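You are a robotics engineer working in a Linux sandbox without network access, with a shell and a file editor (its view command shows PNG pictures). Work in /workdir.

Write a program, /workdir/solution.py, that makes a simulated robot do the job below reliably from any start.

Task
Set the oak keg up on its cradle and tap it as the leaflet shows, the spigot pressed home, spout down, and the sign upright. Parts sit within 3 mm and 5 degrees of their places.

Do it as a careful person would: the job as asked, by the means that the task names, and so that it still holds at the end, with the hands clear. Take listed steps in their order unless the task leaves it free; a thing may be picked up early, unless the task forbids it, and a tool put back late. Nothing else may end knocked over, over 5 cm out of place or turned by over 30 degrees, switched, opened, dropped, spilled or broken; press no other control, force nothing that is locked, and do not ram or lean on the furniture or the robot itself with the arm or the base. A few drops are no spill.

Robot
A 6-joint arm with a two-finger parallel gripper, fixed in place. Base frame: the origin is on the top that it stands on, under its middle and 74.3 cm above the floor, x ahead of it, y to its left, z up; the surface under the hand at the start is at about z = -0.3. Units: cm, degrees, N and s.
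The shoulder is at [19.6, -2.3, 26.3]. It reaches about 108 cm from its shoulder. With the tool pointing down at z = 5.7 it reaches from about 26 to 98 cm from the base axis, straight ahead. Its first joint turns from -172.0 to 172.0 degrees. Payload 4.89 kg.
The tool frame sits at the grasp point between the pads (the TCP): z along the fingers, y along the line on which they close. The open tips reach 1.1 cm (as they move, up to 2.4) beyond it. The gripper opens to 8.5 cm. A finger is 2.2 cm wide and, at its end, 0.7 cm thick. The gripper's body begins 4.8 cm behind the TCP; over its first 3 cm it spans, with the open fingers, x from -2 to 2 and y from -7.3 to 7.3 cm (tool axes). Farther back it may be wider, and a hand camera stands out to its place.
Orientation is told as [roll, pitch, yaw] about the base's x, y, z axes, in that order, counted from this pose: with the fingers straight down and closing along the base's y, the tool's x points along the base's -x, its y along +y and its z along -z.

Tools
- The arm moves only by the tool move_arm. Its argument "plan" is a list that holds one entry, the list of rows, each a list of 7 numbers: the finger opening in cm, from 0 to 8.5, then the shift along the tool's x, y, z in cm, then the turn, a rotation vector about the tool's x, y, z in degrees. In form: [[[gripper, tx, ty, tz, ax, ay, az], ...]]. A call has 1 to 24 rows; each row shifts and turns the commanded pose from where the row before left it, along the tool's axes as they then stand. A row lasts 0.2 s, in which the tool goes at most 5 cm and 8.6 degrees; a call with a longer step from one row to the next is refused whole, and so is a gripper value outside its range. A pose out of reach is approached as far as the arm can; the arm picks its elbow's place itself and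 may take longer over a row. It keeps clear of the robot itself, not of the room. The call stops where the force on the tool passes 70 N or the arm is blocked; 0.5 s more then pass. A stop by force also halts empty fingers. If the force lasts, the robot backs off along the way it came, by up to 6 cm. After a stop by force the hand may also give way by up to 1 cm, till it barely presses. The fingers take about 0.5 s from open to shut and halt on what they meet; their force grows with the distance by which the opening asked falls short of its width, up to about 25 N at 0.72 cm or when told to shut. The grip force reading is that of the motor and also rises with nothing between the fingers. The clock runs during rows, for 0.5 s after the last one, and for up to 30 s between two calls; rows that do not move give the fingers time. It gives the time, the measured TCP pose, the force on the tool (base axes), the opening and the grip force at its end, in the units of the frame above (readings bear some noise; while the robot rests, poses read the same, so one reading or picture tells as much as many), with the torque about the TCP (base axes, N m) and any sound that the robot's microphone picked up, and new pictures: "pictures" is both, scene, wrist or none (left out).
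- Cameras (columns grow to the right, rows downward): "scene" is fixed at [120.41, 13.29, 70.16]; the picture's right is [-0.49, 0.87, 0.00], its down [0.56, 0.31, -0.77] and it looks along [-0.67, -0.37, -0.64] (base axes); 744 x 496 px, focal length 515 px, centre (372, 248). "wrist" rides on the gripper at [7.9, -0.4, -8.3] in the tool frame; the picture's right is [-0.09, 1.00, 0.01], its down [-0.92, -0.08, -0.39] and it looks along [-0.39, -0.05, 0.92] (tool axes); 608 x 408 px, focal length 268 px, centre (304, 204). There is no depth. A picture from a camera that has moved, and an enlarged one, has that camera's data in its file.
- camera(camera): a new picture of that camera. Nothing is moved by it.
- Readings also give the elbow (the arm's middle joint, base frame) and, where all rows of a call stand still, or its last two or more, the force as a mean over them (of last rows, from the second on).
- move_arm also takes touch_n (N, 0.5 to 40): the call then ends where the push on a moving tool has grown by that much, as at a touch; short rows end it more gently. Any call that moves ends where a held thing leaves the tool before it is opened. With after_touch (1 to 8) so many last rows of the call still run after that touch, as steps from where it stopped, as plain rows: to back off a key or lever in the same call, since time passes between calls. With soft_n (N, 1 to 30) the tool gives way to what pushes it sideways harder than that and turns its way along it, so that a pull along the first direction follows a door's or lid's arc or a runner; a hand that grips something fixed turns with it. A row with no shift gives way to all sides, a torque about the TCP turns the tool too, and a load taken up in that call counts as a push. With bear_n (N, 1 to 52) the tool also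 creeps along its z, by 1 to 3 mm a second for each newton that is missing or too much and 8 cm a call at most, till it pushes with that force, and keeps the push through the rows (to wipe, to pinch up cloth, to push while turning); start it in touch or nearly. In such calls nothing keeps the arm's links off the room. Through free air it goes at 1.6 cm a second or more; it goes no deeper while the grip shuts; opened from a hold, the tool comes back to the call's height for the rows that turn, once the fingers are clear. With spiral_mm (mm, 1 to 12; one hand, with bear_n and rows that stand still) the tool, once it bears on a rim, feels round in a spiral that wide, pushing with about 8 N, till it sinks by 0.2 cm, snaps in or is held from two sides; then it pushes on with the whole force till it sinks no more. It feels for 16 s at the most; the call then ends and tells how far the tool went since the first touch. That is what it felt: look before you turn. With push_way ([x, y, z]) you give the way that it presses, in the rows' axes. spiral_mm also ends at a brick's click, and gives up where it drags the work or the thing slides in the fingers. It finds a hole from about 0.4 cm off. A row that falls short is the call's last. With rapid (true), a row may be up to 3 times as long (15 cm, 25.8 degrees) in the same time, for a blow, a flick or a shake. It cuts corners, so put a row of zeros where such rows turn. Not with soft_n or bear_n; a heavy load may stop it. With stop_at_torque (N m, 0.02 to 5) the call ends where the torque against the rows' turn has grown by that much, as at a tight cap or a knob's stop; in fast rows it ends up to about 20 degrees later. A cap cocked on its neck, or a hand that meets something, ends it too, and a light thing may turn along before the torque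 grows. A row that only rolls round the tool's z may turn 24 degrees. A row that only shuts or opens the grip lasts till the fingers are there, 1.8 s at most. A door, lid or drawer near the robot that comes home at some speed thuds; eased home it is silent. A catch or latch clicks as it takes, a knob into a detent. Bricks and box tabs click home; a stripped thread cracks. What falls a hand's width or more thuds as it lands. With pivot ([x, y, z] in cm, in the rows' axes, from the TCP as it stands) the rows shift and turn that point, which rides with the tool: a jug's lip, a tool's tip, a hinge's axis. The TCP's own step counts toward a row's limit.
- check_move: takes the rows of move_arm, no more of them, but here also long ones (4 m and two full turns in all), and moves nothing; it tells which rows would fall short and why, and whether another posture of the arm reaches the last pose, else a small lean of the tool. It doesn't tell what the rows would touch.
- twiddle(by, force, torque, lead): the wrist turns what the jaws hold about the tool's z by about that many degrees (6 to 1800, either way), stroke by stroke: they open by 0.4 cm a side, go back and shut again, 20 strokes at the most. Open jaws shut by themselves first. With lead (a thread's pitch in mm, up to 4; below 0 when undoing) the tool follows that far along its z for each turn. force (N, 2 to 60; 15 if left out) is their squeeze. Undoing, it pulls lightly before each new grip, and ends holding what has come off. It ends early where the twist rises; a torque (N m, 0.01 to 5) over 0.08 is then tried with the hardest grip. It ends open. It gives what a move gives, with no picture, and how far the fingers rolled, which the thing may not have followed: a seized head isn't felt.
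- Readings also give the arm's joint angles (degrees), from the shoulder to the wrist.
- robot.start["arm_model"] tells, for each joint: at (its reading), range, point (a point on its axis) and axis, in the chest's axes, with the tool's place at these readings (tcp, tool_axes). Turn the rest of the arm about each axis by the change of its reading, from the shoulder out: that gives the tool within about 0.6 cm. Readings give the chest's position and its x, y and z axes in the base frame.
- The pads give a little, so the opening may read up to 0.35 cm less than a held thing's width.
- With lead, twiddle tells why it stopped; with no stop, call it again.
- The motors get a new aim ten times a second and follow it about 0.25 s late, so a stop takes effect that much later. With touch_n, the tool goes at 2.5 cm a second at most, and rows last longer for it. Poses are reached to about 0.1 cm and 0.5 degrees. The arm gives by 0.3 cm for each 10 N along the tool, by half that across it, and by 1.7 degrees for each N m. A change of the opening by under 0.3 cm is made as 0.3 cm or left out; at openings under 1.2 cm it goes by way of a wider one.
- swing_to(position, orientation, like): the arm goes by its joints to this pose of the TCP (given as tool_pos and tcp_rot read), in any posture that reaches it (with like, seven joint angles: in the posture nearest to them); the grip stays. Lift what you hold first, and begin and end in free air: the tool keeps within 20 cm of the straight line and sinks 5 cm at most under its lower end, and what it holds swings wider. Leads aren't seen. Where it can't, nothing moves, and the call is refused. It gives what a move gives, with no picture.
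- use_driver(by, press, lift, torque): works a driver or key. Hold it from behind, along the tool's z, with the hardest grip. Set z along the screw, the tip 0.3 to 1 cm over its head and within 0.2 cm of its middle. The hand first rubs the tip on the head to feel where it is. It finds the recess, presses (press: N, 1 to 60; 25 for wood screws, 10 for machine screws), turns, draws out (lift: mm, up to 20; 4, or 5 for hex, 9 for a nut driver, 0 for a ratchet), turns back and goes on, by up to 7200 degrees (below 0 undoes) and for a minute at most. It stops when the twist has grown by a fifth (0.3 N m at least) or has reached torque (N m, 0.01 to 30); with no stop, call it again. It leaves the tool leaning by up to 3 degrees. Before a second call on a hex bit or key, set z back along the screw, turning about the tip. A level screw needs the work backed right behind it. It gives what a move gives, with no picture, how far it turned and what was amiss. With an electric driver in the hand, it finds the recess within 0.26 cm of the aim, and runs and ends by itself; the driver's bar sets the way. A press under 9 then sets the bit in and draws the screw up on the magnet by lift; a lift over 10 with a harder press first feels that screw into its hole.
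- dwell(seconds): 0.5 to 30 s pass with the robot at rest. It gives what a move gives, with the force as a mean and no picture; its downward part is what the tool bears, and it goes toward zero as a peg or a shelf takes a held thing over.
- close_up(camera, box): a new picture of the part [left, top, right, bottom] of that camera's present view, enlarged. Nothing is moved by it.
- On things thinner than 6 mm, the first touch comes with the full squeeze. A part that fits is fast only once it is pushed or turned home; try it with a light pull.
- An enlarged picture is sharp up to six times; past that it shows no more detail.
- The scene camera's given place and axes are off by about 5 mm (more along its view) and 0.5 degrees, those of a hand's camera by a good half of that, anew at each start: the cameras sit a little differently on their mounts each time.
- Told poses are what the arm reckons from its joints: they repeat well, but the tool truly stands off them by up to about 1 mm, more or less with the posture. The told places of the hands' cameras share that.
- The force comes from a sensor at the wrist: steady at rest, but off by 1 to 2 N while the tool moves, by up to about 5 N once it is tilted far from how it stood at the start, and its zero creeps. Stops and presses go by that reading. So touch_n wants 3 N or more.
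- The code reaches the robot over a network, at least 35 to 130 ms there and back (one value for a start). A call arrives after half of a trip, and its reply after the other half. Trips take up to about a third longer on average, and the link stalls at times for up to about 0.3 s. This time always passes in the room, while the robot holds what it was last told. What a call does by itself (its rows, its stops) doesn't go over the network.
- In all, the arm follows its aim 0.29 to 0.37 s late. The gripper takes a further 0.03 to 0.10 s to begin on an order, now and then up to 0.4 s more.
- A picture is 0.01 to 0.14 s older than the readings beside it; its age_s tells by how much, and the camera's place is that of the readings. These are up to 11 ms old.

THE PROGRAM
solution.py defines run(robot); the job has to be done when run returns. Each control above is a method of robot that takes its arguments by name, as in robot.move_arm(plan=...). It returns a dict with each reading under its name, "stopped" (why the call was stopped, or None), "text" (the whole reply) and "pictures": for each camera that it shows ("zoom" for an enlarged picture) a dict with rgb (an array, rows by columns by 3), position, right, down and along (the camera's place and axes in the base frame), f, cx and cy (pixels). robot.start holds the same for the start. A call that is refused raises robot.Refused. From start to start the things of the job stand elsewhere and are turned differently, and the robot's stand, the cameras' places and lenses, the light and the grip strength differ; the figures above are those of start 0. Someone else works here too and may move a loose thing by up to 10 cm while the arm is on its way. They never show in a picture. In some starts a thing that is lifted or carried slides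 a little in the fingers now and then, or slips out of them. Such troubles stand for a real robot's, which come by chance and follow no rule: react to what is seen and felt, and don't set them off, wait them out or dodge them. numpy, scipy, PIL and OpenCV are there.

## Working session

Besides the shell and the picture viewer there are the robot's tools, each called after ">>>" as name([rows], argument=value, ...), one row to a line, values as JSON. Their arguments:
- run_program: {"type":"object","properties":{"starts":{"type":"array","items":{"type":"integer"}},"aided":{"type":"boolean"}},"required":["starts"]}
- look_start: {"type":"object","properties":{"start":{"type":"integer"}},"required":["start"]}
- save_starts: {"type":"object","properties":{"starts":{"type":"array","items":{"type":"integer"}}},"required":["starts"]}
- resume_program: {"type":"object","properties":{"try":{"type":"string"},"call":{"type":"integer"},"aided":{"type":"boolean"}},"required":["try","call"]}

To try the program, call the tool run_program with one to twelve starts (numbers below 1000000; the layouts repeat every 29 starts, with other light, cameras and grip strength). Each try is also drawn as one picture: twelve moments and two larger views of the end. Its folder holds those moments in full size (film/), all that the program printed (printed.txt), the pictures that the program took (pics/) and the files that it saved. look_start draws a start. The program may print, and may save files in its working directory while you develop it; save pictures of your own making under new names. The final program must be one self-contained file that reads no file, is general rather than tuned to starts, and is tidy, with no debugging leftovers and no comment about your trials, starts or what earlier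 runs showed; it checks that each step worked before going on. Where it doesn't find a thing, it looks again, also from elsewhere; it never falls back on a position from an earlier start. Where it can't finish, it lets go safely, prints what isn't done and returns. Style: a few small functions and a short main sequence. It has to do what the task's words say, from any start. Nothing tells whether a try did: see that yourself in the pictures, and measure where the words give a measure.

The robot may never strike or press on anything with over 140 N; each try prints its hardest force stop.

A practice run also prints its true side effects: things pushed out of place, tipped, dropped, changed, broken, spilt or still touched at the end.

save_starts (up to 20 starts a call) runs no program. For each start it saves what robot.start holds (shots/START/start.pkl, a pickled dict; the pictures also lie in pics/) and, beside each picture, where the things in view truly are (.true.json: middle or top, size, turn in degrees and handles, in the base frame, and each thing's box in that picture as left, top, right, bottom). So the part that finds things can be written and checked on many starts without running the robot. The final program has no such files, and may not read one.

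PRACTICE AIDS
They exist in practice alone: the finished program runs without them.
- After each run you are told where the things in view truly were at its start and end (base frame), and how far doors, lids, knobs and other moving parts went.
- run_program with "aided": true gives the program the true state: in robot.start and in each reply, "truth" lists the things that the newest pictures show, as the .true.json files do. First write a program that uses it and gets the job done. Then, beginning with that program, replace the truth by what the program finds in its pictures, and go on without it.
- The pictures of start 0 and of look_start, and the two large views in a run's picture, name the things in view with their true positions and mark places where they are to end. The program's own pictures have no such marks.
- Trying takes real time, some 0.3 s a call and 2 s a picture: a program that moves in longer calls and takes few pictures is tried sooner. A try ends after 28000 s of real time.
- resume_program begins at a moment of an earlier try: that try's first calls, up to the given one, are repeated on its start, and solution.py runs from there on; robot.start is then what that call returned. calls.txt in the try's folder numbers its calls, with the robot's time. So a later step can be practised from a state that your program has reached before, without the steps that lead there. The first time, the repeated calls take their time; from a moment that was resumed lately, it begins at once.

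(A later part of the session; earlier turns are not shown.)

```bash
cd /workdir && ./S 035 | cut -c1-260 | grep -v "did not go in\|^spiral" | head -70; W=110 ./L 035_start4 | grep -v 'register\|neighb' | grep -n 'handle' | head -20; Q=1 ./P dev/calls.py 035_start4 1 400 handle | head -20
```

```text
## 035_start11
keg.87 o.70 rac.85 sta.44 rai.94 rai.94 sad.93 sad.9 spi.96 dis.95 o.80 bun.95 peg.9 sig.75 t.63 han.96 dis.95 o.80 spi.95 peg.87 | hold min 0.71
239:rail 271:rail 
  288 STOP stopped in row 4: the held thing left the tool; the commanded pos 
  288 the rail has slipped out 298:saddle 331:saddle 362:dish 
  375 STOP stopped in row 7: the held thing left the tool; the commanded pos <thud> 
  375 the dish has slipped out 406:dish 439:keg 470:spigot <thud> 
  484 the spigot has slipped out 514:spigot <snap> pull -0.32 pull -0.12 562:handle 612:bung 661:peg <thud> 
  678 the peg has slipped out 710:peg 
  710 no grip takes the peg to its place final peg [23.82 25.62 88.24] True final sign [38.5 38.56 1.93] True final handle [0.21 0.21 0.2] True 
  712 Not fitted: peg, sign 
  712 real 1091 s, robot 888 s, cpu 140
## 035_start12
keg.84 o.27 rac.89 sta.86 rai.89 rai.87 sad.93 sad.88 spi.96 dis.9 o.80 bun.95 peg.94 sig.91 han.96 sad.91 bun.18 t.27 bun.17 t.27 bun.09 t.22 bun.8 | hold min 0.69
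171:rail 205:rail spiral 241:saddle 
  244 there is no way to the saddle 244:saddle 
  248 there is no way to the saddle 248:saddle 281:saddle <thud> 
  295 the saddle has slipped out 329:saddle 362:dish 
  375 STOP stopped in row 9: the held thing left the tool; the commanded pos <thud> 
  375 the dish has slipped out 382:dish 414:keg 447:spigot <snap> pull -0.11 pull -0.10 492:handle 542:bung <thud, thud> 
  557 the bung has slipped out 647:bung 694:peg J J J 752:sign final saddle [0.23 0.24 0.18] True final saddle [0.2 0.21 0.2] True 
  812 The keg is set up and tapped. 
  812 real 1245 s, robot 1013 s, cpu 158
## 035_start15
keg.85 o.30 rac.9 sta.77 rai.87 rai.86 sad.92 sad.9 spi.95 dis.96 o.80 bun.95 peg.91 sig.86 han.94 dis.94 o.80 han.94 | hold min 0.72
171:rail 204:rail 237:rail 268:saddle 
  279 there is no way to put the saddle there 300:saddle 331:saddle 364:dish 
  378 the dish has slipped out 404:dish 438:keg 471:spigot <snap> pull -0.06 pull -0.06 519:handle <thud> 
  537 the handle has slipped out 568:handle 618:bung 667:peg 723:sign final keg [0.19 0.24 0.3] True final saddle [0.16 0.18 0.2] True final spigot [0.17 0.19 0.71] True final dish [0.19 0.19 0.09] True final sign [0.17 0.18 0.4] True 
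  784 The keg is set up and tapped. 
  784 real 1172 s, robot 965 s, cpu 134
## 035_start17
keg.84 o.01 rac.9 sta.82 rai.86 rai.88 sad.92 sad.88 spi.96 dis.92 o.80 bun.93 peg.91 sig.69 t.88 han.95 rai.81 han.87 bun.93 | hold min 0.74
165:rail <thud> 
  180 the rail has slipped out 213:rail 245:rail 279:saddle 310:saddle 343:dish 381:keg 413:spigot <snap> pull -0.48 pull -0.12 463:handle <thud> 
  481 the handle has slipped out 512:handle 
  517 the bung is not where it was 549:handle 
  549 no grip takes the handle to its place final saddle [0.18 0.19 0.16] True final bung [26.44 26.45 0.26] True final peg [33.36 33.36 0.42] True final sign [38.52 38.52 0.22] True final handle [15.07 16.47 99.13] True 
  551 Not fitted: handle, bung, peg, sign 
  551 real 833 s, robot 637 s, cpu 132
## 035_start4
keg.83 o.16 rac.88 sta.57 rai.88 rai.88 sad.95 sad.91 spi.94 dis.94 o.80 bun.94 peg.94 sig.79 han.03 t.84 rai.88 | hold min 0.75
249:rail <thud> 
  264 the rail has slipped out 270:rail 301:rail 
  504 STOP stopped in row 5: the held thing left the tool; the commanded pos 
  504 the rail has slipped out 535:rail 568:rail 
  1022 the rail could not be fitted final keg [25.4 25.41 1.55] True final rail [31.06 35.61 89.78] True final saddle [25.01 25.16 2.05] True final saddle [28.42 28.71 5.54] True final spigot [47.63 47.71 4.69] True final dish [42.55 42.56 0.47] True final bun
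  1024 Not fitted: rail, saddle, saddle, dish, keg, spigot, handle, bung, peg, sign 
  1024 real 1242 s, robot 1017 s, cpu 151
## 035_start5
keg.85 o.0 rac.85 sta.88 rai.9 rai.92 sad.94 sad.87 spi.95 dis.94 o.79 bun.92 peg.91 sig.51 t.91 han.92 dis dis dis.39 t.38 dis.38 t.38 dis.0 | hold min 0.75
164:rail 195:rail spiral 232:saddle 264:saddle 295:dish <thud> 
  310 the dish has slipped out 391:dish 
  622 the dish was not found final keg [25.32 25.35 1.54] True final saddle [0.19 0.21 0.23] True final spigot [47.54 47.62 4.67] True final bung [30.35 30.4 2.25] True final peg [38.49 38.51 1.05] True final sign [38.5 38.51 0.33] True final handle [19.57 21.
  624 Not fitted: dish, keg, spigot, handle, bung, peg, sign 
  624 real 904 s, robot 638 s, cpu 181
## 035_start6
keg.85 o.0 rac.91 sta.86 rai.88 rai.88 sad.91 sad.88 spi.93 dis.91 o.80 bun.93 peg.91 sig.92 han.39 t.88 rai.84 bun t.37 bun.29 t.71 bun.21 t.22 | hold min 0.63
166:rail 196:rail <thud> 
  210 the rail has slipped out 242:rail 275:rail 310:rail 343:saddle 375:saddle 407:dish <thud> 
  424 the dish has slipped out 433:dish[1.69 2.19 16.56] spiral 468:keg 500:spigot <snap> pull -0.19 551:handle 
  583 the handle has slid too far in the fingers 594:handle[0.29 0.31 0.45] 642:bung <thud> 
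  656 the bung has slipped out 702:bung 733:bung 781:peg J 838:sign spiral final saddle [0.17 0.19 0.25] True final dish [0.2 0.21 0.7] True final handle [0.19 0.2 0.41] True 
  898 The keg is set up and tapped. 
  898 real 1474 s, robot 1177 s, cpu 217
19:[167] found handle [2] 0.03 [17.01 -35.18 1.3] 1.2
20:[167] tumbled handle 0.84 [16.99 -34.62 2.21] 6.8
453:[1024] final handle [21.18 21.31 9.43] True
454:[1024] Not fitted: rail, saddle, saddle, dish, keg, spigot, handle, bung, peg, sign
     1 spigot handle [48.5, -17.0, 2.1] yaw 70.0 tilt 0
     313 spigot handle [48.4, -16.3, 2.1] yaw 67.0 tilt 14
     318 spigot handle [50.0, -18.1, 2.0] yaw -12.0 tilt 100
     319 spigot handle [50.3, -18.3, 1.7] yaw -21.0 tilt 96
     320 spigot handle [50.7, -18.4, 1.7] yaw -20.0 tilt 92
     321 spigot handle [50.6, -18.5, 1.7] yaw -20.0 tilt 96
     322 spigot handle [50.6, -18.5, 1.7] yaw -20.0 tilt 97
     323 spigot handle [50.6, -18.5, 1.8] yaw -20.0 tilt 98
     324 spigot handle [50.6, -18.5, 1.7] yaw -20.0 tilt 97
     328 spigot handle [50.6, -18.4, 1.7] yaw -21.0 tilt 95
     338 spigot handle [50.5, -18.4, 1.7] yaw -21.0 tilt 95
     341 spigot handle [50.6, -18.4, 1.7] yaw -21.0 tilt 95
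```

```bash
cd /workdir && wc -l src/*.py && cat dev/cfg.json && ls && ls dev && cat build.sh
```

```text
   234 src/10_geometry.py
   159 src/20_kit.py
   147 src/30_arm_model.py
   295 src/40_vision.py
    95 src/50_arm.py
   154 src/60_bench.py
   361 src/70_finding.py
   165 src/75_planning.py
   247 src/80_handling.py
   106 src/90_main.py
  1963 total
{"most":1700,"patch":"/workdir/dev/p_slips.py","seed":5,"slips":3,"names":"rail saddle dish spigot handle bung peg sign"}
L
P
S
build.sh
dev
pics
runs
shots
solution.py
src
src_v1
src_v2
src_v3
src_v4
start0
tmp
base0.py
bench_drops.py
c12.pkl
calls.py
cfg.json
chk.py
chk2.py
chk3.py
crop.py
draw.py
e1.py
e2.py
e3.py
e4.py
e5.py
e6.py
e7.py
e8.py
e9.py
ed.py
jams.py
m1.pkl
m12.pkl
m12b.pkl
meas.py
mkdrops.py
mont.py
p1.py
p_drops.py
p_kegs.py
p_slips.py
pics.py
plan_all.py
plan_falls.py
replay.py
slides.py
sol.py
sol_old.py
st.py
surv.py
t1.py
t2.py
t3.py
t4.py
t5.py
t6.py
t7.py
t8.py
t9.py
tail_rec.py
to_spigot.py
util.py
xp_head.py
#!/bin/bash
# build.sh: dev build with recorder;  build.sh final: clean build
cd /workdir; cat src/*.py > dev/sol.py
if [ "$1" = final ]; then grep -v "print('DBG" dev/sol.py > solution.py; else cat dev/sol.py dev/tail_rec.py > solution.py; fi
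python3 -c "import ast;ast.parse(open('/workdir/solution.py').read())"
```

```bash
cd /workdir && cat src/70_finding.py
```

```text
# ---------------------------------------------------------------- finding things

COARSE, FINE = 0.4, 0.2         # the pitches of reliefs for large and for small things

# From where the board is measured: azimuth from the robot's side, slant, height, and roll of the wrist.
HIGH_STATIONS = [(0, 0, 42, 0), (0, 0, 42, 120), (100, 35, 42, 90), (0, 40, 42, 0), (-100, 35, 42, -90), (180, 20, 42, -120)]
LOW_STATIONS = [(0, 15, 22, -100), (0, 0, 22, 60)]

# Things whose ends differ by an opening alone: its rim, the way that it faces, and the move that swaps the ends.
OPENINGS = {'keg': (TAP_HOLE, (0, -1, 0), turn(z=180)), 'dish': (DISH_RIM, UP, shift(*DISH_RIM.middle) @ turn(x=180))}


def sight_board(bench, views, near=None):
    """The board's pose in the views, wherever it is or near a pose, and its agreement."""
    shape = KINDS['board'].shape.moved(scale=bench.scale)
    if near is None:
        found = Relief(views, shift(45), 60, 100, 0.5).candidates(shape, shift(z=1), range(0, 360, 3), 4)
    else:
        relief = Relief(views, near, 20, 22, 0.25)
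        found = [one for z in np.arange(-4, 4.1, 0.5) for one in relief.candidates(shape, shift(z=z), (-2, -1, 0, 1, 2), 1)]
    spread, reach = ([1, 1, 0.5, 0.1, 0.1, 2], 0.8) if near is None else ([1, 1, 1, 1, 1, 1], 0.4)
    fits = [fit_pose(shape, views, pose, spread, reach) for _, pose in sorted(found, key=lambda one: -one[0])[:4]]
    return max(fits, key=lambda fit: fit[1], default=(None, 0))


def levelled(pose, z=None):
    return shift(*pose[:2, 3], pose[2, 3] if z is None else z) @ turn(z=heading(pose[:3, 0]))


def find_board(bench):
    """The board's rough pose, proposed by the scene camera or else by the hand camera, and confirmed from above."""
    def outlooks():
        yield [bench.arm.look(camera='scene')]
        for azimuth in 0, -45, 45, -90, 90:
            if bench.face(SHOULDER * [1, 1, 0] + 55 * slanted(azimuth, 90), distance=55):
                yield [bench.arm.look()]
                yield [bench.arm.look(camera='scene')]

    for views in outlooks():
        pose, agreed = sight_board(bench, views)
        if agreed > 0.3 and bench.face(levelled(pose, 1)[:3, 3], distance=43):
            pose, agreed = sight_board(bench, [bench.arm.look()], levelled(pose, 1))
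            if agreed > 0.55:
                return levelled(pose, 1)
    raise Trouble('the board was not found')


def calibrate(bench, stations, earlier=()):
    """Measure the board's pose, the kit's size and how the hand camera sits; return the sightings of the board."""
    rough, arm, sightings = bench.board.pose, bench.arm, list(earlier)
    corners = grid((-11, 11), (-15, 10), [0]).reshape(-1, 3)
    middle, front = apply(rough, corners.mean(0)), heading(SHOULDER - rough[:3, 3])
    for azimuth, slant, height, roll in stations:
        if bench.face(middle, slanted(front + azimuth, slant), height / np.cos(np.radians(slant)), roll):
            view = arm.look(apply(rough, corners))
            pose, agreed = sight_board(bench, [view], rough)
            if agreed > 0.55:
                sightings.append((view, apply(inv(view.pose) @ pose, corners * bench.scale)))
    if len(sightings) < 4:
        raise Trouble('the board could not be measured')

    def misses(x):
        board = apply(rough @ shift(*x[:3]) @ turn(z=x[3]), corners * (bench.scale + x[4]))
        pairs = [(apply(inv(view.told @ nudge(x[5:])), board), seen) for view, seen in sightings]
        angles = np.ravel([a[:, :2] / a[:, 2:] - b[:, :2] / b[:, 2:] for a, b in pairs])
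        return np.r_[angles / 0.001, x[5:] / 0.5]

    x = least_squares(misses, np.zeros(11), loss='soft_l1').x
    print('DBG calib', len(sightings), x.round(3), np.abs(misses(x)).max(), bench.scale + x[4])
    bench.scale += x[4]
    bench.things[0] = Thing('board', bench.scale, rough @ shift(*x[:3]) @ turn(z=x[3]))
    arm.mounts['wrist'] = nudge(x[5:])
    return sightings


def calibrate_scene(bench, views):
    """Measure how the scene camera sits, by its views of the board."""
    pose, _ = sight_board(bench, views, bench.board.pose)
    pose, agreed = fit_pose(bench.board.shape, views, bench.board.pose if pose is None else pose, [0.5] * 6, 0.3,
                            bench.bodies(bench.board))
    print('DBG scene', offset(bench.board.pose, pose).round(2), agreed, offset(views[0].told, bench.board.pose @ inv(pose) @ views[0].told).round(2))
    if agreed > DOUBTFUL:
        bench.arm.mounts['scene'] = inv(views[0].told) @ bench.board.pose @ inv(pose) @ views[0].told
        bench.scene_doubt = 0.12


def fly_over(bench, side=UP):
    """Views of the whole bench."""
    spots = [(x, y) for y, xs in ((-14, (-44, -22, 0, 22, 44)), (14, (44, 22, 0, -22, -44))) for x in xs]
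    views = []
    for x, y in spots:
        spot = bench.top @ shift(x, y)
        if bench.face(spot[:3, 3], side, 43 / side[2]):
            views += [bench.arm.look(), bench.arm.look(apply(spot, circle(14, 0).edges[:, :3]))]
    return views


def sharpest(views, point, screen, count=6):
    seeing = [view for view in views if view.sees(point[None], screen)[0]]
    return sorted(seeing, key=lambda view: norm(view.pose[:3, 3] - point) / view.focal)[:count]


def could_rest(bench, thing, pose):
    """Whether in that pose the thing would lie on the bench or on something else, and not inside of it."""
    skin, others = apply(pose, thing.shape.skin), bench.bodies(thing)
    height = skin[:, 2].min() - bench.level
    return height > -0.5 and min(height, others.gap(skin, 1)) < 0.9 and others.gap(apply(pose, [thing.shape.middle]), 1) > -0.3


def distinct(thing, found, count):
    """The best of the scored poses that differ from each other."""
    kept = []
    for score, pose in sorted(found, key=lambda one: -one[0]):
        if len(kept) < count and all(norm(thing.likeness(pose, other) - other) > 0.7 for _, other in kept):
            kept.append((score, pose))
    return kept


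def level_candidates(bench, thing, relief, rests):
    """Scored poses of a thing in its holder or under what it holds, or in one of its rests on the bench or on a fixture."""
    supports = [other for other in bench.things if other.floors and other.known]
    floors = [(0, ~relief.footprint(sum((support.body for support in supports), Shape())))]
    floors += [(z, relief.footprint(support.body)) for support in supports for z in support.floors if thing.grips]
    step = min(15, np.degrees(2.2 * relief.pitch / thing.shape.radius))
    held = [other for other in bench.loose() if thing.name in KINDS[other.name].holder[:1]]
    found = [(0.4, pose) for pose in bench.holder_seats(thing)]
    found += [(0.4, other.pose @ inv(scaled(KINDS[other.name].holder[1], bench.scale))) for other in held]
    for (z, where), rest in itertools.product(floors, rests):
        if where.any() and (rest[2, 2] > 0.99 or z in (0, bench.board.floors[-1])):
            yaws = np.arange(0, (thing.repeat or 1) if abs(rest[2, 2]) > 0.99 else 360, step)
            found += relief.candidates(thing.shape, shift(z=z) @ rest, yaws, 25, where)
    others = bench.bodies(thing, *supports)
    return [(score, pose) for score, pose in found if others.gap(apply(pose, thing.shape.skin), 1) > -0.35]


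def proposals(bench, thing, relief, rests):
    """Poses at which the relief's views seem to show the thing, with their merits, the best first."""
    found = [(*one, RESTING) for one in distinct(thing, level_candidates(bench, thing, relief, rests), 6 + 2 * len(rests))]
    if len(rests) > 1 and max(relief.size) < 300:       # a patch can be searched in all attitudes
        found += [(*one, FREE) for one in distinct(thing, tumbled(thing.shape, relief), 20)]
    screen, others, fits = bench.bodies(thing), bench.bodies(thing, *[one for one in bench.things if one.floors]), []
    for score, pose, spread in found:
        views = sharpest(relief.views, apply(pose, thing.shape.middle), others)
        pose, agreed = fit_pose(thing.shape, views, pose, spread, 0.4, screen)
        fits.append((score * agreed ** 2, pose))
    return sorted(fits, key=lambda fit: -fit[0])


def close_ups(bench, things):
    """A view of each thing from where the camera is; over the board, they are set right by the board's edges."""
    board, views = bench.board, [bench.arm.look(thing.body.corners) for thing in things]
    pose, agreed = board.pose, 0
    if bench.over_board(things[0]):
        pose, agreed = fit_pose(board.shape, [bench.arm.look(board.body.corners)], board.pose, [0.07, 0.07, 0.03, 0, 0, 0.1],
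                                0.25, bench.bodies(board))
        print('DBG   register', offset(board.pose, pose).round(2), round(agreed, 2))
    for view in views:
        view.pose, view.doubt = board.pose @ inv(pose) @ view.pose if agreed > LIKELY else view.pose, 0.06
    return views


def look_closely(bench, things):
    """Give each of the things its views from two sides of the first, other ones each time."""
    first, seen = things[0], []
    front, heights = heading(SHOULDER - first.middle) + 35 * first.looks, first.body.corners[:, 2]
    crown = np.r_[first.middle[:2], heights.max() - 0.3 * np.ptp(heights)]
    screen = bench.bodies(first, *bench.riders(first))
    for azimuth in 50, -50, 140, -140:
        if len(seen) < 2 and bench.face(crown, slanted(front + azimuth, 38), 19 + first.shape.radius, screen=screen):
            seen.append(close_ups(bench, things))
    for number, thing in enumerate(things):
        thing.views = [views[number] for views in seen]


def find_neck(bench, keg):
    """The keg's pose, rolled about its axis to where its neck shows, from its sides if need be."""
    neck, screen = NECK.moved(scale=bench.scale) + Shape(keg.shape.solids[:1]), bench.bodies(keg)
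    pose, agreed = refit(keg.shape, keg.views, keg.pose, FREE, screen)

    def rolled(roll):
        return fit_pose(neck, keg.views, pose @ turn(y=roll), [0.1, 0.05, 0.05, 0.2, 3, 0.2], 0.4, screen, pose @ turn(y=roll))

    print('DBG   neck', round(agreed, 2), round(rolled(0)[1], 2))
    if agreed < DOUBTFUL or rolled(0)[1] > LIKELY:
        return pose
    for side in 90, -90:
        if bench.face(pose[:3, 3], slanted(heading(pose[:3, 1]) + side, 55), 34):
            keg.views += close_ups(bench, [keg])
    print('DBG   necks', [(roll, round(float(rolled(roll)[1]), 2)) for roll in range(0, 360, 5) if rolled(roll)[1] > 0.3])
    return max(map(rolled, range(0, 360, 5)), key=lambda fit: fit[1])[0]


def inspect(bench, thing, others=()):
    """Measure a thing's pose from close by, and check on that occasion that other things have stayed put."""
    look_closely(bench, [thing, *others])
    for other in others:
        pose, agreed = fit_pose(other.shape, other.views, other.pose, FITTED, 0.3, bench.bodies(other))
        print('DBG   also', other.name, offset(other.pose, pose).round(2), round(agreed, 2))
        moved = norm(apply(pose - other.pose, other.shape.middle)) > 0.25 or angle(pose[:3, 2], other.pose[:3, 2]) > 4
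        other.known = agreed > DOUBTFUL and not moved
        other.pose = pose if other.known and agreed > SURE else other.pose
    guess = find_neck(bench, thing) if thing.name == 'keg' else thing.pose
    pose, agreed = refit(thing.shape, thing.views, guess, FREE, bench.bodies(thing))
    print('DBG   seen', thing.name, offset(thing.pose, pose).round(2), round(agreed, 2))
    thing.known = agreed > (LIKELY if norm(apply(pose - thing.pose, thing.shape.middle)) < 0.7 else SURE)
    thing.pose, thing.looks = (pose, 0) if thing.known else (thing.pose, thing.looks + 1)
    return thing.known


def find_opening(bench, thing, rim, facing, swap):
    """Turn the thing's pose end for end if its opening is at the other end."""
    rim = rim.moved(scale=bench.scale)

    def shows(pose):
        outward = pose[:3, :3] @ facing
        if outward[2] < -0.7 or not bench.face(apply(pose, rim.middle), UP + outward, 26):
            return 0.3
        view = bench.arm.look(apply(pose, rim.corners))
        return refit(rim, [view], pose, [0.1, 0.1, 0.1, 0, 0, 0], bench.bodies(thing))[1]

    agreed = shows(thing.pose)
    print('DBG opening', agreed)
    if agreed < LIKELY and shows(thing.pose @ swap) > agreed + 0.1:
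        thing.pose = thing.pose @ swap


def find_top_edge(sign):
    """Note the lettering of the standing sign; later, turn its pose over if the lettering is upside down."""
    middle = shift(*sign.shape.middle)
    view = min(sign.views, key=lambda view: abs(abs(angle(view.pose[:3, 3] - sign.middle, sign.pose[:3, 1]) - 90) - 90))
    side = np.sign((view.pose[:3, 3] - sign.middle) @ sign.pose[:3, 1])
    points = grid(side * np.linspace(-2.4, 2.4, 48), [0.3 * side], np.linspace(-1.5, 1.5, 30))[:, 0]
    letters = cv2.blur(read(view.tones, view.project(apply(sign.pose @ middle, points))).sum(2), (3, 3))
    if sign.lettering is None:
        sign.lettering = letters - letters[::-1, ::-1]
    if (letters * sign.lettering).sum() < 0:
        sign.pose = sign.pose @ middle @ turn(y=180) @ inv(middle)


def examine(bench, thing, guesses, wide_views):
    """Look closely at one spot; return the agreement, pose and views of the guess or other pose that fits best."""
    def best_of(guesses, spread):
        fits = [fit_pose(thing.shape, thing.views, guess, spread, 0.4, bench.bodies(thing)) for guess in guesses]
        fits = [(agreed - 0.03 * (tilt(pose) > 20), pose) for pose, agreed in fits if could_rest(bench, thing, pose)]
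        return max(fits, key=lambda fit: fit[0], default=(0, thing.pose))

    thing.pose = guesses[0]
    look_closely(bench, [thing])
    agreed, pose = best_of([find_neck(bench, thing)] if thing.name == 'keg' else guesses, RESTING)
    print('DBG found', thing.name, [len(guesses)], round(agreed, 2), apply(pose, thing.shape.middle).round(2), round(tilt(pose), 1))
    if agreed < SURE and thing.grips and thing.views:
        views = thing.views + sharpest(wide_views, thing.middle, Shape(), 3)
        relief = relief_of(bench, views, 0.06 + 0.015 * thing.shape.radius, thing.middle, 3 + thing.shape.radius)
        other = best_of([pose for _, pose in distinct(thing, tumbled(thing.shape, relief), 20)], FREE)
        print('DBG tumbled', thing.name, round(other[0], 2), apply(other[1], thing.shape.middle).round(2), round(tilt(other[1]), 1))
        agreed, pose = other if other[0] > max(agreed, LIKELY) + 0.05 else (agreed, pose)
    return agreed, pose, thing.views


def find(bench, thing, relief, rests):
    """Go through the proposals for a thing till a close look confirms one; those at one spot share that look."""
    last, seen = thing.pose, []
    found = proposals(bench, thing, relief, rests)
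    left = [pose for merit, pose in found[:12] if merit > max(0.03, 0.4 * found[0][0])]
    while left and len(seen) < 4 and all(agreed < SURE for agreed, *_ in seen):
        here = np.array([norm(apply(pose - left[0], thing.shape.middle)) < 2 for pose in left])
        seen.append(examine(bench, thing, list(itertools.compress(left, here)), relief.views))
        left = list(itertools.compress(left, ~here))
    agreed, pose, thing.views = max(seen, key=lambda one: one[0], default=(0, None, []))
    thing.known = agreed > LIKELY
    thing.pose = pose if thing.known else last
    if thing.known and thing.name in OPENINGS:
        find_opening(bench, thing, *OPENINGS[thing.name])
    if thing.known and thing.name == 'sign':
        find_top_edge(thing)
    if thing.known and any(norm(apply(seat - pose, thing.shape.middle)) < 0.6 for seat in bench.holder_seats(thing)):
        thing.home = thing.pose
    return thing.known


def look_around(bench, point, first):
    """Views of the bench round a point, from above and from three sides."""
    spot, views = shift(*point[:2], bench.level), []
    for side in [UP] + [slanted(first + azimuth, 28) for azimuth in (0, 120, 240)]:
        if bench.face(spot[:3, 3], side, 38):
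            views += [bench.arm.look(), bench.arm.look(apply(spot, circle(12, 0).edges[:, :3]))]
    return views


def relief_of(bench, views, pitch, patch=None, half=24):
    """The relief of the bench or of a patch of it, with what is known blanked; the keg may be in front of anything low."""
    known = [thing for thing in bench.things if thing.known and (pitch < COARSE or thing.name == 'leaflet')]
    screen = sum((Shape(edges=thing.body.edges) if thing.floors else thing.body for thing in known), MOUNTING + TRUNK)
    if patch is None:
        return Relief(views, bench.top, *BENCH_HALF, pitch, screen)
    return Relief(views, shift(*patch[:2], bench.level), half, half, pitch, screen)


def new_reliefs(bench, pitch, near=None):
    """Reliefs from new views, round a point and all over the bench, from ever other sides."""
    front = heading(-bench.top[:3, 1])
    for azimuth in 0, 70, -70:
        if near is not None:
            yield relief_of(bench, look_around(bench, near, front + azimuth), pitch, near)
        yield relief_of(bench, fly_over(bench, slanted(front + azimuth, 25)), pitch)


def find_again(bench, thing, rests, searches=6):
    """Search for a thing where it was last, round there, and all over the bench; tell whether it was found."""
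    headroom, near = bench.headroom, None if thing.pose is None else thing.middle

    def still_there():
        return near is not None and inspect(bench, thing)

    try:
        bench.keep_above(max(headroom, np.ptp(thing.shape.corners[:, 2]) + 4))
        reliefs = itertools.islice(new_reliefs(bench, COARSE if thing.name == 'keg' else FINE, near), searches)
        return still_there() or any(find(bench, thing, relief, rests) or still_there() for relief in reliefs)
    finally:
        bench.headroom = headroom


def find_leaflet(bench, relief):
    """The leaflet, which is the tallest thing on the bench and has a size of its own."""
    for relief in itertools.chain([relief], new_reliefs(bench, COARSE)):
        found = [(merit, size, pose) for size in (0.94, 0.965, 0.99)
                 for merit, pose in proposals(bench, Thing('leaflet', size), relief, [np.eye(4)])]
        merit, size, pose = max(found, key=lambda one: one[0], default=(0, 0, None))
        print('DBG leaflet', np.round(sorted(-one[0] for one in found)[:8], 3), size, Thing('leaflet', size, pose).middle.round(1))
        if merit > 0.04:
            return Thing('leaflet', size, pose)
    raise GiveUp('the leaflet was not found')


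def survey(bench):
    """Find everything on the bench: first the board, then what is tall, then the rest."""
    bench.keep_above(TALLEST)
    bench.things = [Thing('board', bench.scale, find_board(bench))]
    sightings = calibrate(bench, HIGH_STATIONS)
    views = fly_over(bench)
    from_afar = bench.arm.look(bench.board.body.corners, 'scene')
    relief = relief_of(bench, views, COARSE)
    bench.things.append(find_leaflet(bench, relief))
    bench.headroom, keg, on_chock = 16, Thing('keg', bench.scale), [shift(z=CHOCK_Z * bench.scale)]
    bench.things.append(keg)
    if not find(bench, keg, relief, on_chock) and not find_again(bench, keg, on_chock):
        raise GiveUp('the keg was not found')
    bench.things.append(Thing('chock', bench.scale, levelled(keg.pose, bench.level)))
    bench.headroom, keg.home = 8, keg.pose
    views += [view for view, _ in calibrate(bench, LOW_STATIONS, sightings)]
    for view in views:
        view.pose = view.told @ bench.arm.mounts['wrist']
    for names in ('rack', 'stand', 'rail', 'rail', 'saddle', 'saddle', 'spigot'), ('dish', 'bung', 'peg', 'sign', 'handle'):
        relief = relief_of(bench, views, FINE)
        for name in names:
            bench.things.append(Thing(name, bench.scale))
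            find(bench, bench.things[-1], relief, bench.things[-1].rests[:1])
    calibrate_scene(bench, [from_afar, bench.arm.look(bench.board.body.corners, 'scene')])
    bench.headroom = 0
```

```bash
cd /workdir && cat src/20_kit.py src/60_bench.py
```

```text
# ---------------------------------------------------------------- the kit, at its largest size

@dataclass
class Grip:
    """A place for the pads: a frame whose y they close along, the width there, how far the tips go past it."""
    frame: np.ndarray
    width: float
    depth: float
    cost: float = 0


@dataclass
class Kind:
    """A thing as it stands when fitted, z up. It looks the same after a turn by repeat (0 if it is round)."""
    shape: Shape
    repeat: int = 360
    grips: tuple = ()
    falls: tuple = ()       # the turns by which it may come to lie otherwise than upright
    floors: tuple = ()      # the heights over the bench at which parts stand on it or in it
    holder: tuple = ()      # the holder that it comes in and its seat there,
    stands: bool = True     # and whether it stays upright without one


ALONG_Y = turn(x=-90)
BOARD_THICKNESS, SLOT_DEPTH, CHOCK_Z = 1.6, 0.8, 6.65
RAIL_X, SADDLE_Y, SADDLE_Z, TAP_Y, SIGN_AT = 4.5, 4.5, 0.4, -11.25, (6.8, -12.8)
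KEG_Z, HEAD_Y, TAP_Z, NECK_TOP = 9.07, -7.25, -2.42, 8.6
STAVE = [(5.98, 2.41), (5.86, 3.41), (5.35, 6.81), (5.05, 8.17)]
TAP_HOLE = circle(0.725, HEAD_Y).moved(shift(z=TAP_Z) @ ALONG_Y)
NECK = lathe((1.755, 5.6), (1.755, 8.14)) + lathe((2.005, 8.14), (2.005, NECK_TOP), rims=[0, 1]) + circle(1.14, NECK_TOP)
DISH_RIM = circle(2.16, 2.37)
ON_SIDE, ON_END, ON_HEAD, TOPPLING = (90, 0, 0), (0, 90, 0), (180, 0, 0), (130, 0, 0)

KINDS = {
    'board': Kind(
        block((-11, 11), (-15, 10), (-BOARD_THICKNESS, 0)) + rectangle(0, -2.5, 0, 11, 12.5, 0.5)
        + rectangle(0, -2.5, -BOARD_THICKNESS, 11, 12.5, 1) + rectangle(0, TAP_Y, 0, 2.525, 2.525)
        + rectangle(RAIL_X, 0, 0, 0.755, 8.575) + rectangle(-RAIL_X, 0, 0, 0.755, 8.575)
        + rectangle(*SIGN_AT, 0, 3.075, 0.35), floors=(BOARD_THICKNESS - SLOT_DEPTH, BOARD_THICKNESS)),
    'leaflet': Kind(
        Shape([np.array([(x, y, z) for x in (-20.9, 20.9) for y, z in ((0, 0), (0, 0.3), (15.1, 26.4), (19.2, 0))])])
        + rectangle(0, -15.05, 0, 20.9, 15.05, 1).moved(shift(z=0.3) @ turn(x=-120))),
    'chock': Kind(block((-5.9, 5.9), (-5.2, 5.2), (0, 0.6)) + block((-4.6, 4.6), (-5.2, 5.2), (0, 2.2))),
    'rack': Kind(
        plank(1.4, (-7, 7, 0, 2.8, 2.8), (7, 8.2, 0, 0.3, 0.3)) + circle(0.55, 2.8)
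        + circle(0.38, 2.8).moved(shift(5)), floors=(1.15,)),
    'stand': Kind(plank(1.2, (-4, 4, 0, 1.4, 1.4), (4, 5.2, 0, 0.3, 0.3)), 180, floors=(0.4,)),
    'rail': Kind(
        plank(0.705, (-3.75, 3.75, 0, 4, 4), (3.75, 5.26, 0, 2.6, 2.6), (5.26, 8.51, 0, 4, 4)), 180,
        [Grip(shift(x, 0, 3), 1.4, 0.9, 5 * abs(x)) for x in (0, -2.5, 2.5, -7, 7)]
        + [Grip(shift(x, 0, 2) @ ALONG_Y, 4.0, 0.45, 40 + abs(x)) for x in (0, -7, 7)], (ON_SIDE, ON_END, ON_HEAD)),
    'saddle': Kind(
        plank(0.705, (-1.15, 1.15, 0, 3, 3), (1.15, 3.26, 0, 3, 3.88), (3.26, 3.75, 0, 3.88, 4.38),
              (3.75, 4.85, 1.4, 4.38, 5.5), (4.85, 5.26, 1.4, 5.5, 5.5), (5.26, 6.61, 0, 5.5, 5.5)), 180,
        [Grip(shift(x, 0, z), 1.4, 1.0, 6 * abs(x)) for x, z in ((0, 1.9), (-2, 2.2), (2, 2.2), (-5.3, 4), (5.3, 4))]
        + [Grip(shift(x, 0, 2.75) @ ALONG_Y, 5.5, 0.45, 40) for x in (-5.8, 5.8)], (ON_SIDE, ON_END, ON_HEAD)),
    'dish': Kind(
        lathe((2.39, 0), (2.405, 2.37), rims=[0, 1]) + DISH_RIM, 0,
        [Grip(shift(z=z), 4.8, 0.85, cost) for z, cost in ((2, 0), (1.2, 30), (0.4, 30))], (ON_SIDE, ON_HEAD)),
    'keg': Kind(
        (lathe(*[(r, -y) for r, y in STAVE[::-1]], (6.02, 0), *STAVE, rims=[0, 1, 2, 3, 5, 6, 7, 8])
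         + circle(4.1, 8.26) + circle(4.1, -8.26)).moved(ALONG_Y) + NECK, 360,
        [Grip(shift(z=8.3) @ turn(z=yaw), 4.0, 1.3, 0.1 * abs(yaw)) for yaw in range(-90, 90, 15)],
        ((0, 120, 0), (0, -120, 0), ON_SIDE, (-90, 0, 0)), holder=('chock', shift(z=CHOCK_Z)), stands=False),
    'spigot': Kind(
        plank(1.305, (-1.205, 1.205, -1.18, 1.2, 1.2)) + circle(0.54, 1.2) + lathe((0.55, -2.8), (0.55, -1.2), rims=[0])
        + (lathe((1.055, 1.3), (1.055, 3.92), (0.92, 4.05), rims=[0, 1])
           + lathe((0.675, 4.05), (0.675, 5.68), (0.54, 5.82), rims=[0, 2])).moved(ALONG_Y), 360,
        [Grip(turn(z=90), 2.4, 0.6), Grip(shift(y=2.26), 7.12, 0.6, 40)],
        (ON_END, (0, -90, 0), (0, 180, 0), ON_SIDE), holder=('rack', shift(-5.5, 0, 4)), stands=False),
    'handle': Kind(
        lathe((0.47, 0), (0.47, 1.77), rims=[0]) + lathe((0.8, 1.77), (0.8, 2.43), rims=[0, 1])
        + rounded_block((-1.695, 1.695), (-0.59, 0.59), (2.5, 4.1), 0.27), 180,
        [Grip(shift(z=3.3), 1.2, 0.6), Grip(shift(z=3.3) @ turn(z=90), 3.4, 1.0, 5)],
        ((98, 0, 0), (0, 66, 0), ON_END, ON_HEAD, TOPPLING)),
    'bung': Kind(
        lathe((0.88, 0), (1.0, 0.12), (1.0, 1), rims=[1]) + lathe((1.505, 1), (1.505, 2.6), rims=[0, 1])
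        + circle(0.33, 0) + circle(0.47, 2.6), 0, [Grip(shift(z=1.9), 3.0, 0.6)], (ON_SIDE, (58, 0, 0), ON_HEAD)),
    'peg': Kind(
        lathe((0.305, 0), (0.305, 1.6), rims=[0]) + lathe((0.705, 1.6), (0.705, 3.2), (0.5, 3.4), rims=[0, 1, 2]), 0,
        [Grip(shift(z=2.5), 1.4, 0.6)], (ON_SIDE, ON_HEAD, TOPPLING)),
    'sign': Kind(
        plank(0.3, (-3, 3, 0, 5.5, 5.5)), 180,
        [Grip(shift(x, 0, 4.3), 0.6, 0.9, 10 * abs(x)) for x in (0, -1.8, 1.8)]
        + [Grip(shift(z=2.75), 0.6, 0.9, 30), Grip(shift(z=4.3) @ turn(z=90), 6.0, 0.9, 40)]
        + [Grip(shift(x, 0, 2.75) @ ALONG_Y, 5.5, 0.9, 40) for x in (-1.8, 1.8)],
        (ON_SIDE, ON_END, ON_HEAD), holder=('stand', shift(z=0.4))),
}


def scaled(pose, scale):
    return shift(*(pose[:3, 3] * (scale - 1))) @ pose


class Thing:
    """One thing on the bench, at the kit's size."""

    def __init__(self, name, scale, pose=None):
        kind = KINDS[name]
        self.name, self.pose, self.repeat = name, pose, kind.repeat
        self.known = pose is not None
        self.home, self.place = None, None          # its pose in its holder, and where it is to go
        self.fitted, self.sought, self.tries = False, False, 0
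        self.views, self.looks, self.lettering = [], 0, None
        self.shape = kind.shape.moved(scale=scale)
        self.grips = [Grip(scaled(grip.frame, scale), grip.width * scale, grip.depth * scale, grip.cost)
                      for grip in kind.grips]
        self.floors = [z * scale for z in kind.floors]
        self.spins = np.array([turn(z=yaw) for yaw in range(0, 360, self.repeat or 15)])
        self.rests = [self.resting(turn(*fall)) for fall in ((0, 0, 0), *kind.falls)]

    @property
    def body(self):
        return self.shape.moved(self.pose)

    @property
    def middle(self):
        return apply(self.pose, self.shape.middle)

    def resting(self, attitude):
        """Its pose in this attitude on a floor, with its middle over the origin."""
        x, y, _ = apply(attitude, self.shape.middle)
        return shift(-x, -y, -apply(attitude, self.shape.corners)[:, 2].min()) @ attitude

    def likenesses(self, pose):
        """The poses in which it looks as in this one; those of a round thing begin with its y axis level."""
        return pose @ turn(z=0 if self.repeat else heading(pose[2])) @ self.spins

    def likeness(self, pose, near):
        """The one of them that is nearest to another pose."""
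        yaw = heading((inv(pose) @ near)[:3, 0])
        return pose @ turn(z=round(yaw / self.repeat) * self.repeat if self.repeat else yaw)


@dataclass
class Place:
    """Where a thing goes: its seat on a base, how far it enters there, with what push and along which way."""
    base: Thing
    seat: np.ndarray
    entry: float = 0
    push: float = 0
    inward: tuple = (0, 0, -1)
    mark: Shape = None      # what to aim by, where the base's own edges are hidden

    @property
    def goal(self):
        return self.base.pose @ self.seat

    @property
    def way(self):
        return self.base.pose[:3, :3] @ self.inward

    def miss(self, thing):
        """How far the thing's middle and its farthest corner are off this place, and by what angle."""
        goal = thing.likeness(self.goal, thing.pose)
        far = norm(apply(thing.pose - goal, np.r_[[thing.shape.middle], thing.shape.corners]), axis=1)
        return far[0], far.max(), norm(offset(goal, thing.pose)[3:])


# ---------------------------------------------------------------- knowing the bench

UP = np.array([0.0, 0.0, 1.0])
RESTING = [0.3, 0.3, 0.1, 1, 1, 4]          # spreads for a thing on a known level surface,
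FREE = [0.3, 0.3, 0.3, 3, 3, 3]             # for one that may lie any way,
UNMOVED = [0.2, 0.2, 0.03, 0.3, 0.3, 2]     # for one that has been measured,
FITTED = [0.1, 0.1, 0.05, 1, 1, 1]          # for one that sits in its place,
IN_HAND = [0.1, 0.04, 0.1, 0.7, 2, 0.7]     # and, in the axes of the tool, for one between the pads
TIGHT = 20                                  # the push beyond which a fit counts as tight
HOVER = 2.2                                 # how far before its place a carried thing halts
TALLEST = 27                                # the height of the leaflet on its easel
BENCH_HALF, WALL_Y = (64, 42), 39           # the bench round the board, and where the wall's sills begin


def slanted(azimuth, slant):
    return (turn(z=azimuth) @ turn(y=slant))[:3, 2]


class Bench:
    """Where everything is, and moves of the arm among it."""

    def __init__(self, robot):
        self.arm = Arm(robot)
        self.things, self.held, self.hold, self.held_width = [], None, None, 0
        self.scale = 0.965          # the kit's size against its models
        self.scene_doubt = 1.0      # how far off the scene camera's views may be
        self.headroom = 0           # how tall the things may be that are not yet found
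        self.barred = []            # tool poses that the arm has failed to get to

    @property
    def board(self):
        return self.things[0]

    @property
    def top(self):
        """The frame on the bench's top under the board."""
        return self.on_board(z=-BOARD_THICKNESS)

    @property
    def level(self):
        return self.board.pose[2, 3] - BOARD_THICKNESS * self.scale if self.things else 0

    def on_board(self, x=0.0, y=0.0, z=0.0):
        return self.board.pose @ scaled(shift(x, y, z), self.scale)

    def spot(self, pose, *how):
        """The place for a thing at a fixed pose, reached from above."""
        return Place(self.board, inv(self.board.pose) @ pose, *how)

    def named(self, name):
        return [thing for thing in self.things if thing.name == name]

    def holder_seats(self, thing):
        """The thing's pose in its holder, if it has one."""
        name, seat = KINDS[thing.name].holder or (None, None)
        return [holder.pose @ scaled(seat, self.scale) for holder in self.named(name) if holder.known]

    def riders(self, base):
        """The things that are fitted on a part, and those on them."""
        on_it = [thing for thing in self.things if thing.fitted and thing.place.base is base and base.grips]
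        return [one for thing in on_it for one in [thing] + self.riders(thing)]

    def over_board(self, thing):
        return self.board.body.gap(thing.body.corners * [1, 1, 0] + self.board.middle * UP, 1) < 0

    def loose(self):
        return [thing for thing in self.things if thing.grips and thing.known and not thing.fitted]

    def bodies(self, *but):
        """The things that stand about; one that is missed counts where it was till it has been sought."""
        but += self.held, *self.riders(self.held)
        there = [thing for thing in self.things if thing.pose is not None and not thing.sought and thing not in but]
        return sum((thing.body for thing in there), MOUNTING)

    def obstacles(self, *but):
        top = block((-200, 200), (-200, 200), (-10, self.headroom))
        if not self.things:
            return MOUNTING + top
        return self.bodies(*but) + (top + block((-200, 200), (WALL_Y, 200), (0, 150))).moved(self.top)

    def room(self):
        """A function that tells the clearance of the robot and of what it holds; low over the bench it counts less."""
        obstacles = self.obstacles()
        load = apply(self.hold, self.held.shape.skin) if self.held else np.array([[0, 0, 2.0]])
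        opening = self.arm.width if self.held else max(self.arm.width, self.arm.opening)
        return lambda joints: min(clearance(joints, opening, obstacles, load),
                                  1.2 + 0.18 * (apply(tool_at(joints), load)[:, 2].min() - self.level))

    def travel(self, tool, posture=1, tries=3):
        """Go to a tool pose by a clear way, halting where the wrist has to have turned over; tell whether it got there."""
        arm = self.arm
        turning = posture * arm.joints[4] < 0
        for way in itertools.islice(routes(arm.joints, joints_for(tool, posture), self.room()), 5):
            poses = [tool_at(joints) for joints in way if not turning or posture * joints[4] < 20]
            if arm.allows(poses):
                stopped = arm.follow(poses)
                self.check_hold()
                if stopped:
                    raise Trouble(f'the arm was stopped: {stopped}')
                return not turning or tries > 0 and self.travel(tool, posture, tries - 1)
        return False

    def approach(self, posture, before, tool, after):
        """Travel to the pose before a tool pose; that is barred unless the arm can go on through it."""
        if self.travel(before, posture) and self.arm.allows([tool, after]):
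            return True
        self.barred.append(tool)
        return False

    def bars(self, tool):
        return any(norm(offset(barred, tool) / [3, 3, 3, 15, 15, 15]) < 1 for barred in self.barred[-8:])

    def keep_above(self, headroom):
        """Rise over things up to that height, wherever they may be, and stay there from now on."""
        rise = self.level + headroom + 6 - self.arm.aim[2, 3]
        if rise > 0 and not self.travel(shift(z=rise) @ self.arm.aim):
            self.face(55 * slanted(heading(self.arm.aim[:3, 3]), 90), distance=headroom + 18)
        self.headroom = headroom

    def lose_held(self):
        """Count the held thing as lost under the hand: where it was taken, in its place, or on the bench."""
        thing, self.held = self.held, None
        held = self.arm.tool @ self.hold
        under = [pose for pose in (thing.pose, thing.place.goal) if norm((held - pose)[:2, 3]) < 2]
        fall = (under + [shift(*held[:2, 3], self.level) @ thing.rests[0]])[0] @ inv(thing.pose)
        for one in self.riders(thing) + [thing]:
            one.pose, one.known, one.fitted = fall @ one.pose, False, False

    def check_hold(self):
        """Notice when the fingers have closed further than the held thing lets them."""
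        thing = self.held
        if thing and self.arm.width < self.held_width - 0.45:
            self.lose_held()
            raise Trouble(f'the {thing.name} has slipped out')

    def face(self, point, side=UP, distance=25.0, roll=None, screen=Shape()):
        """Bring the hand camera to where it sees the point from about that side; tell whether it got there."""
        now, options = self.arm.joints, []
        leans = [(0, 0)] + [(azimuth, lean) for lean in (18, 36, 54) for azimuth in range(0, 360, 30)]
        for (azimuth, lean), yaw, aside in itertools.product(leans, range(0, 360, 30), (4, 20)):
            tool = turn(*np.cross(UP, slanted(azimuth, 90)) * lean) @ turn(z=yaw) @ DOWN
            sight = (tool @ turn(y=-aside))[:3, 2]
            for far in (1, 1.3) if angle(-sight, side) < 45 else ():
                pose = shift(*(point - far * distance * sight - apply(tool, self.arm.lens[:3, 3]))) @ tool
                joints = joints_for(pose)
                if leeway(joints).min() > 0:
                    cost = angle(-sight, side) + 0.15 * lean + 50 * (far - 1) + 0.08 * np.abs(joints - now).sum()
                    options.append((cost + (0 if roll is None else 0.4 * abs(joints[5] - roll)), pose))
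        room = self.room()
        poses = (pose for _, pose in sorted(options, key=lambda option: option[0])
                 if not screen.hides((pose @ self.arm.lens)[:3, 3], point[None])[0] and room(joints_for(pose)) > 2)
        return any(self.travel(pose) for pose in itertools.islice(poses, 8))
```

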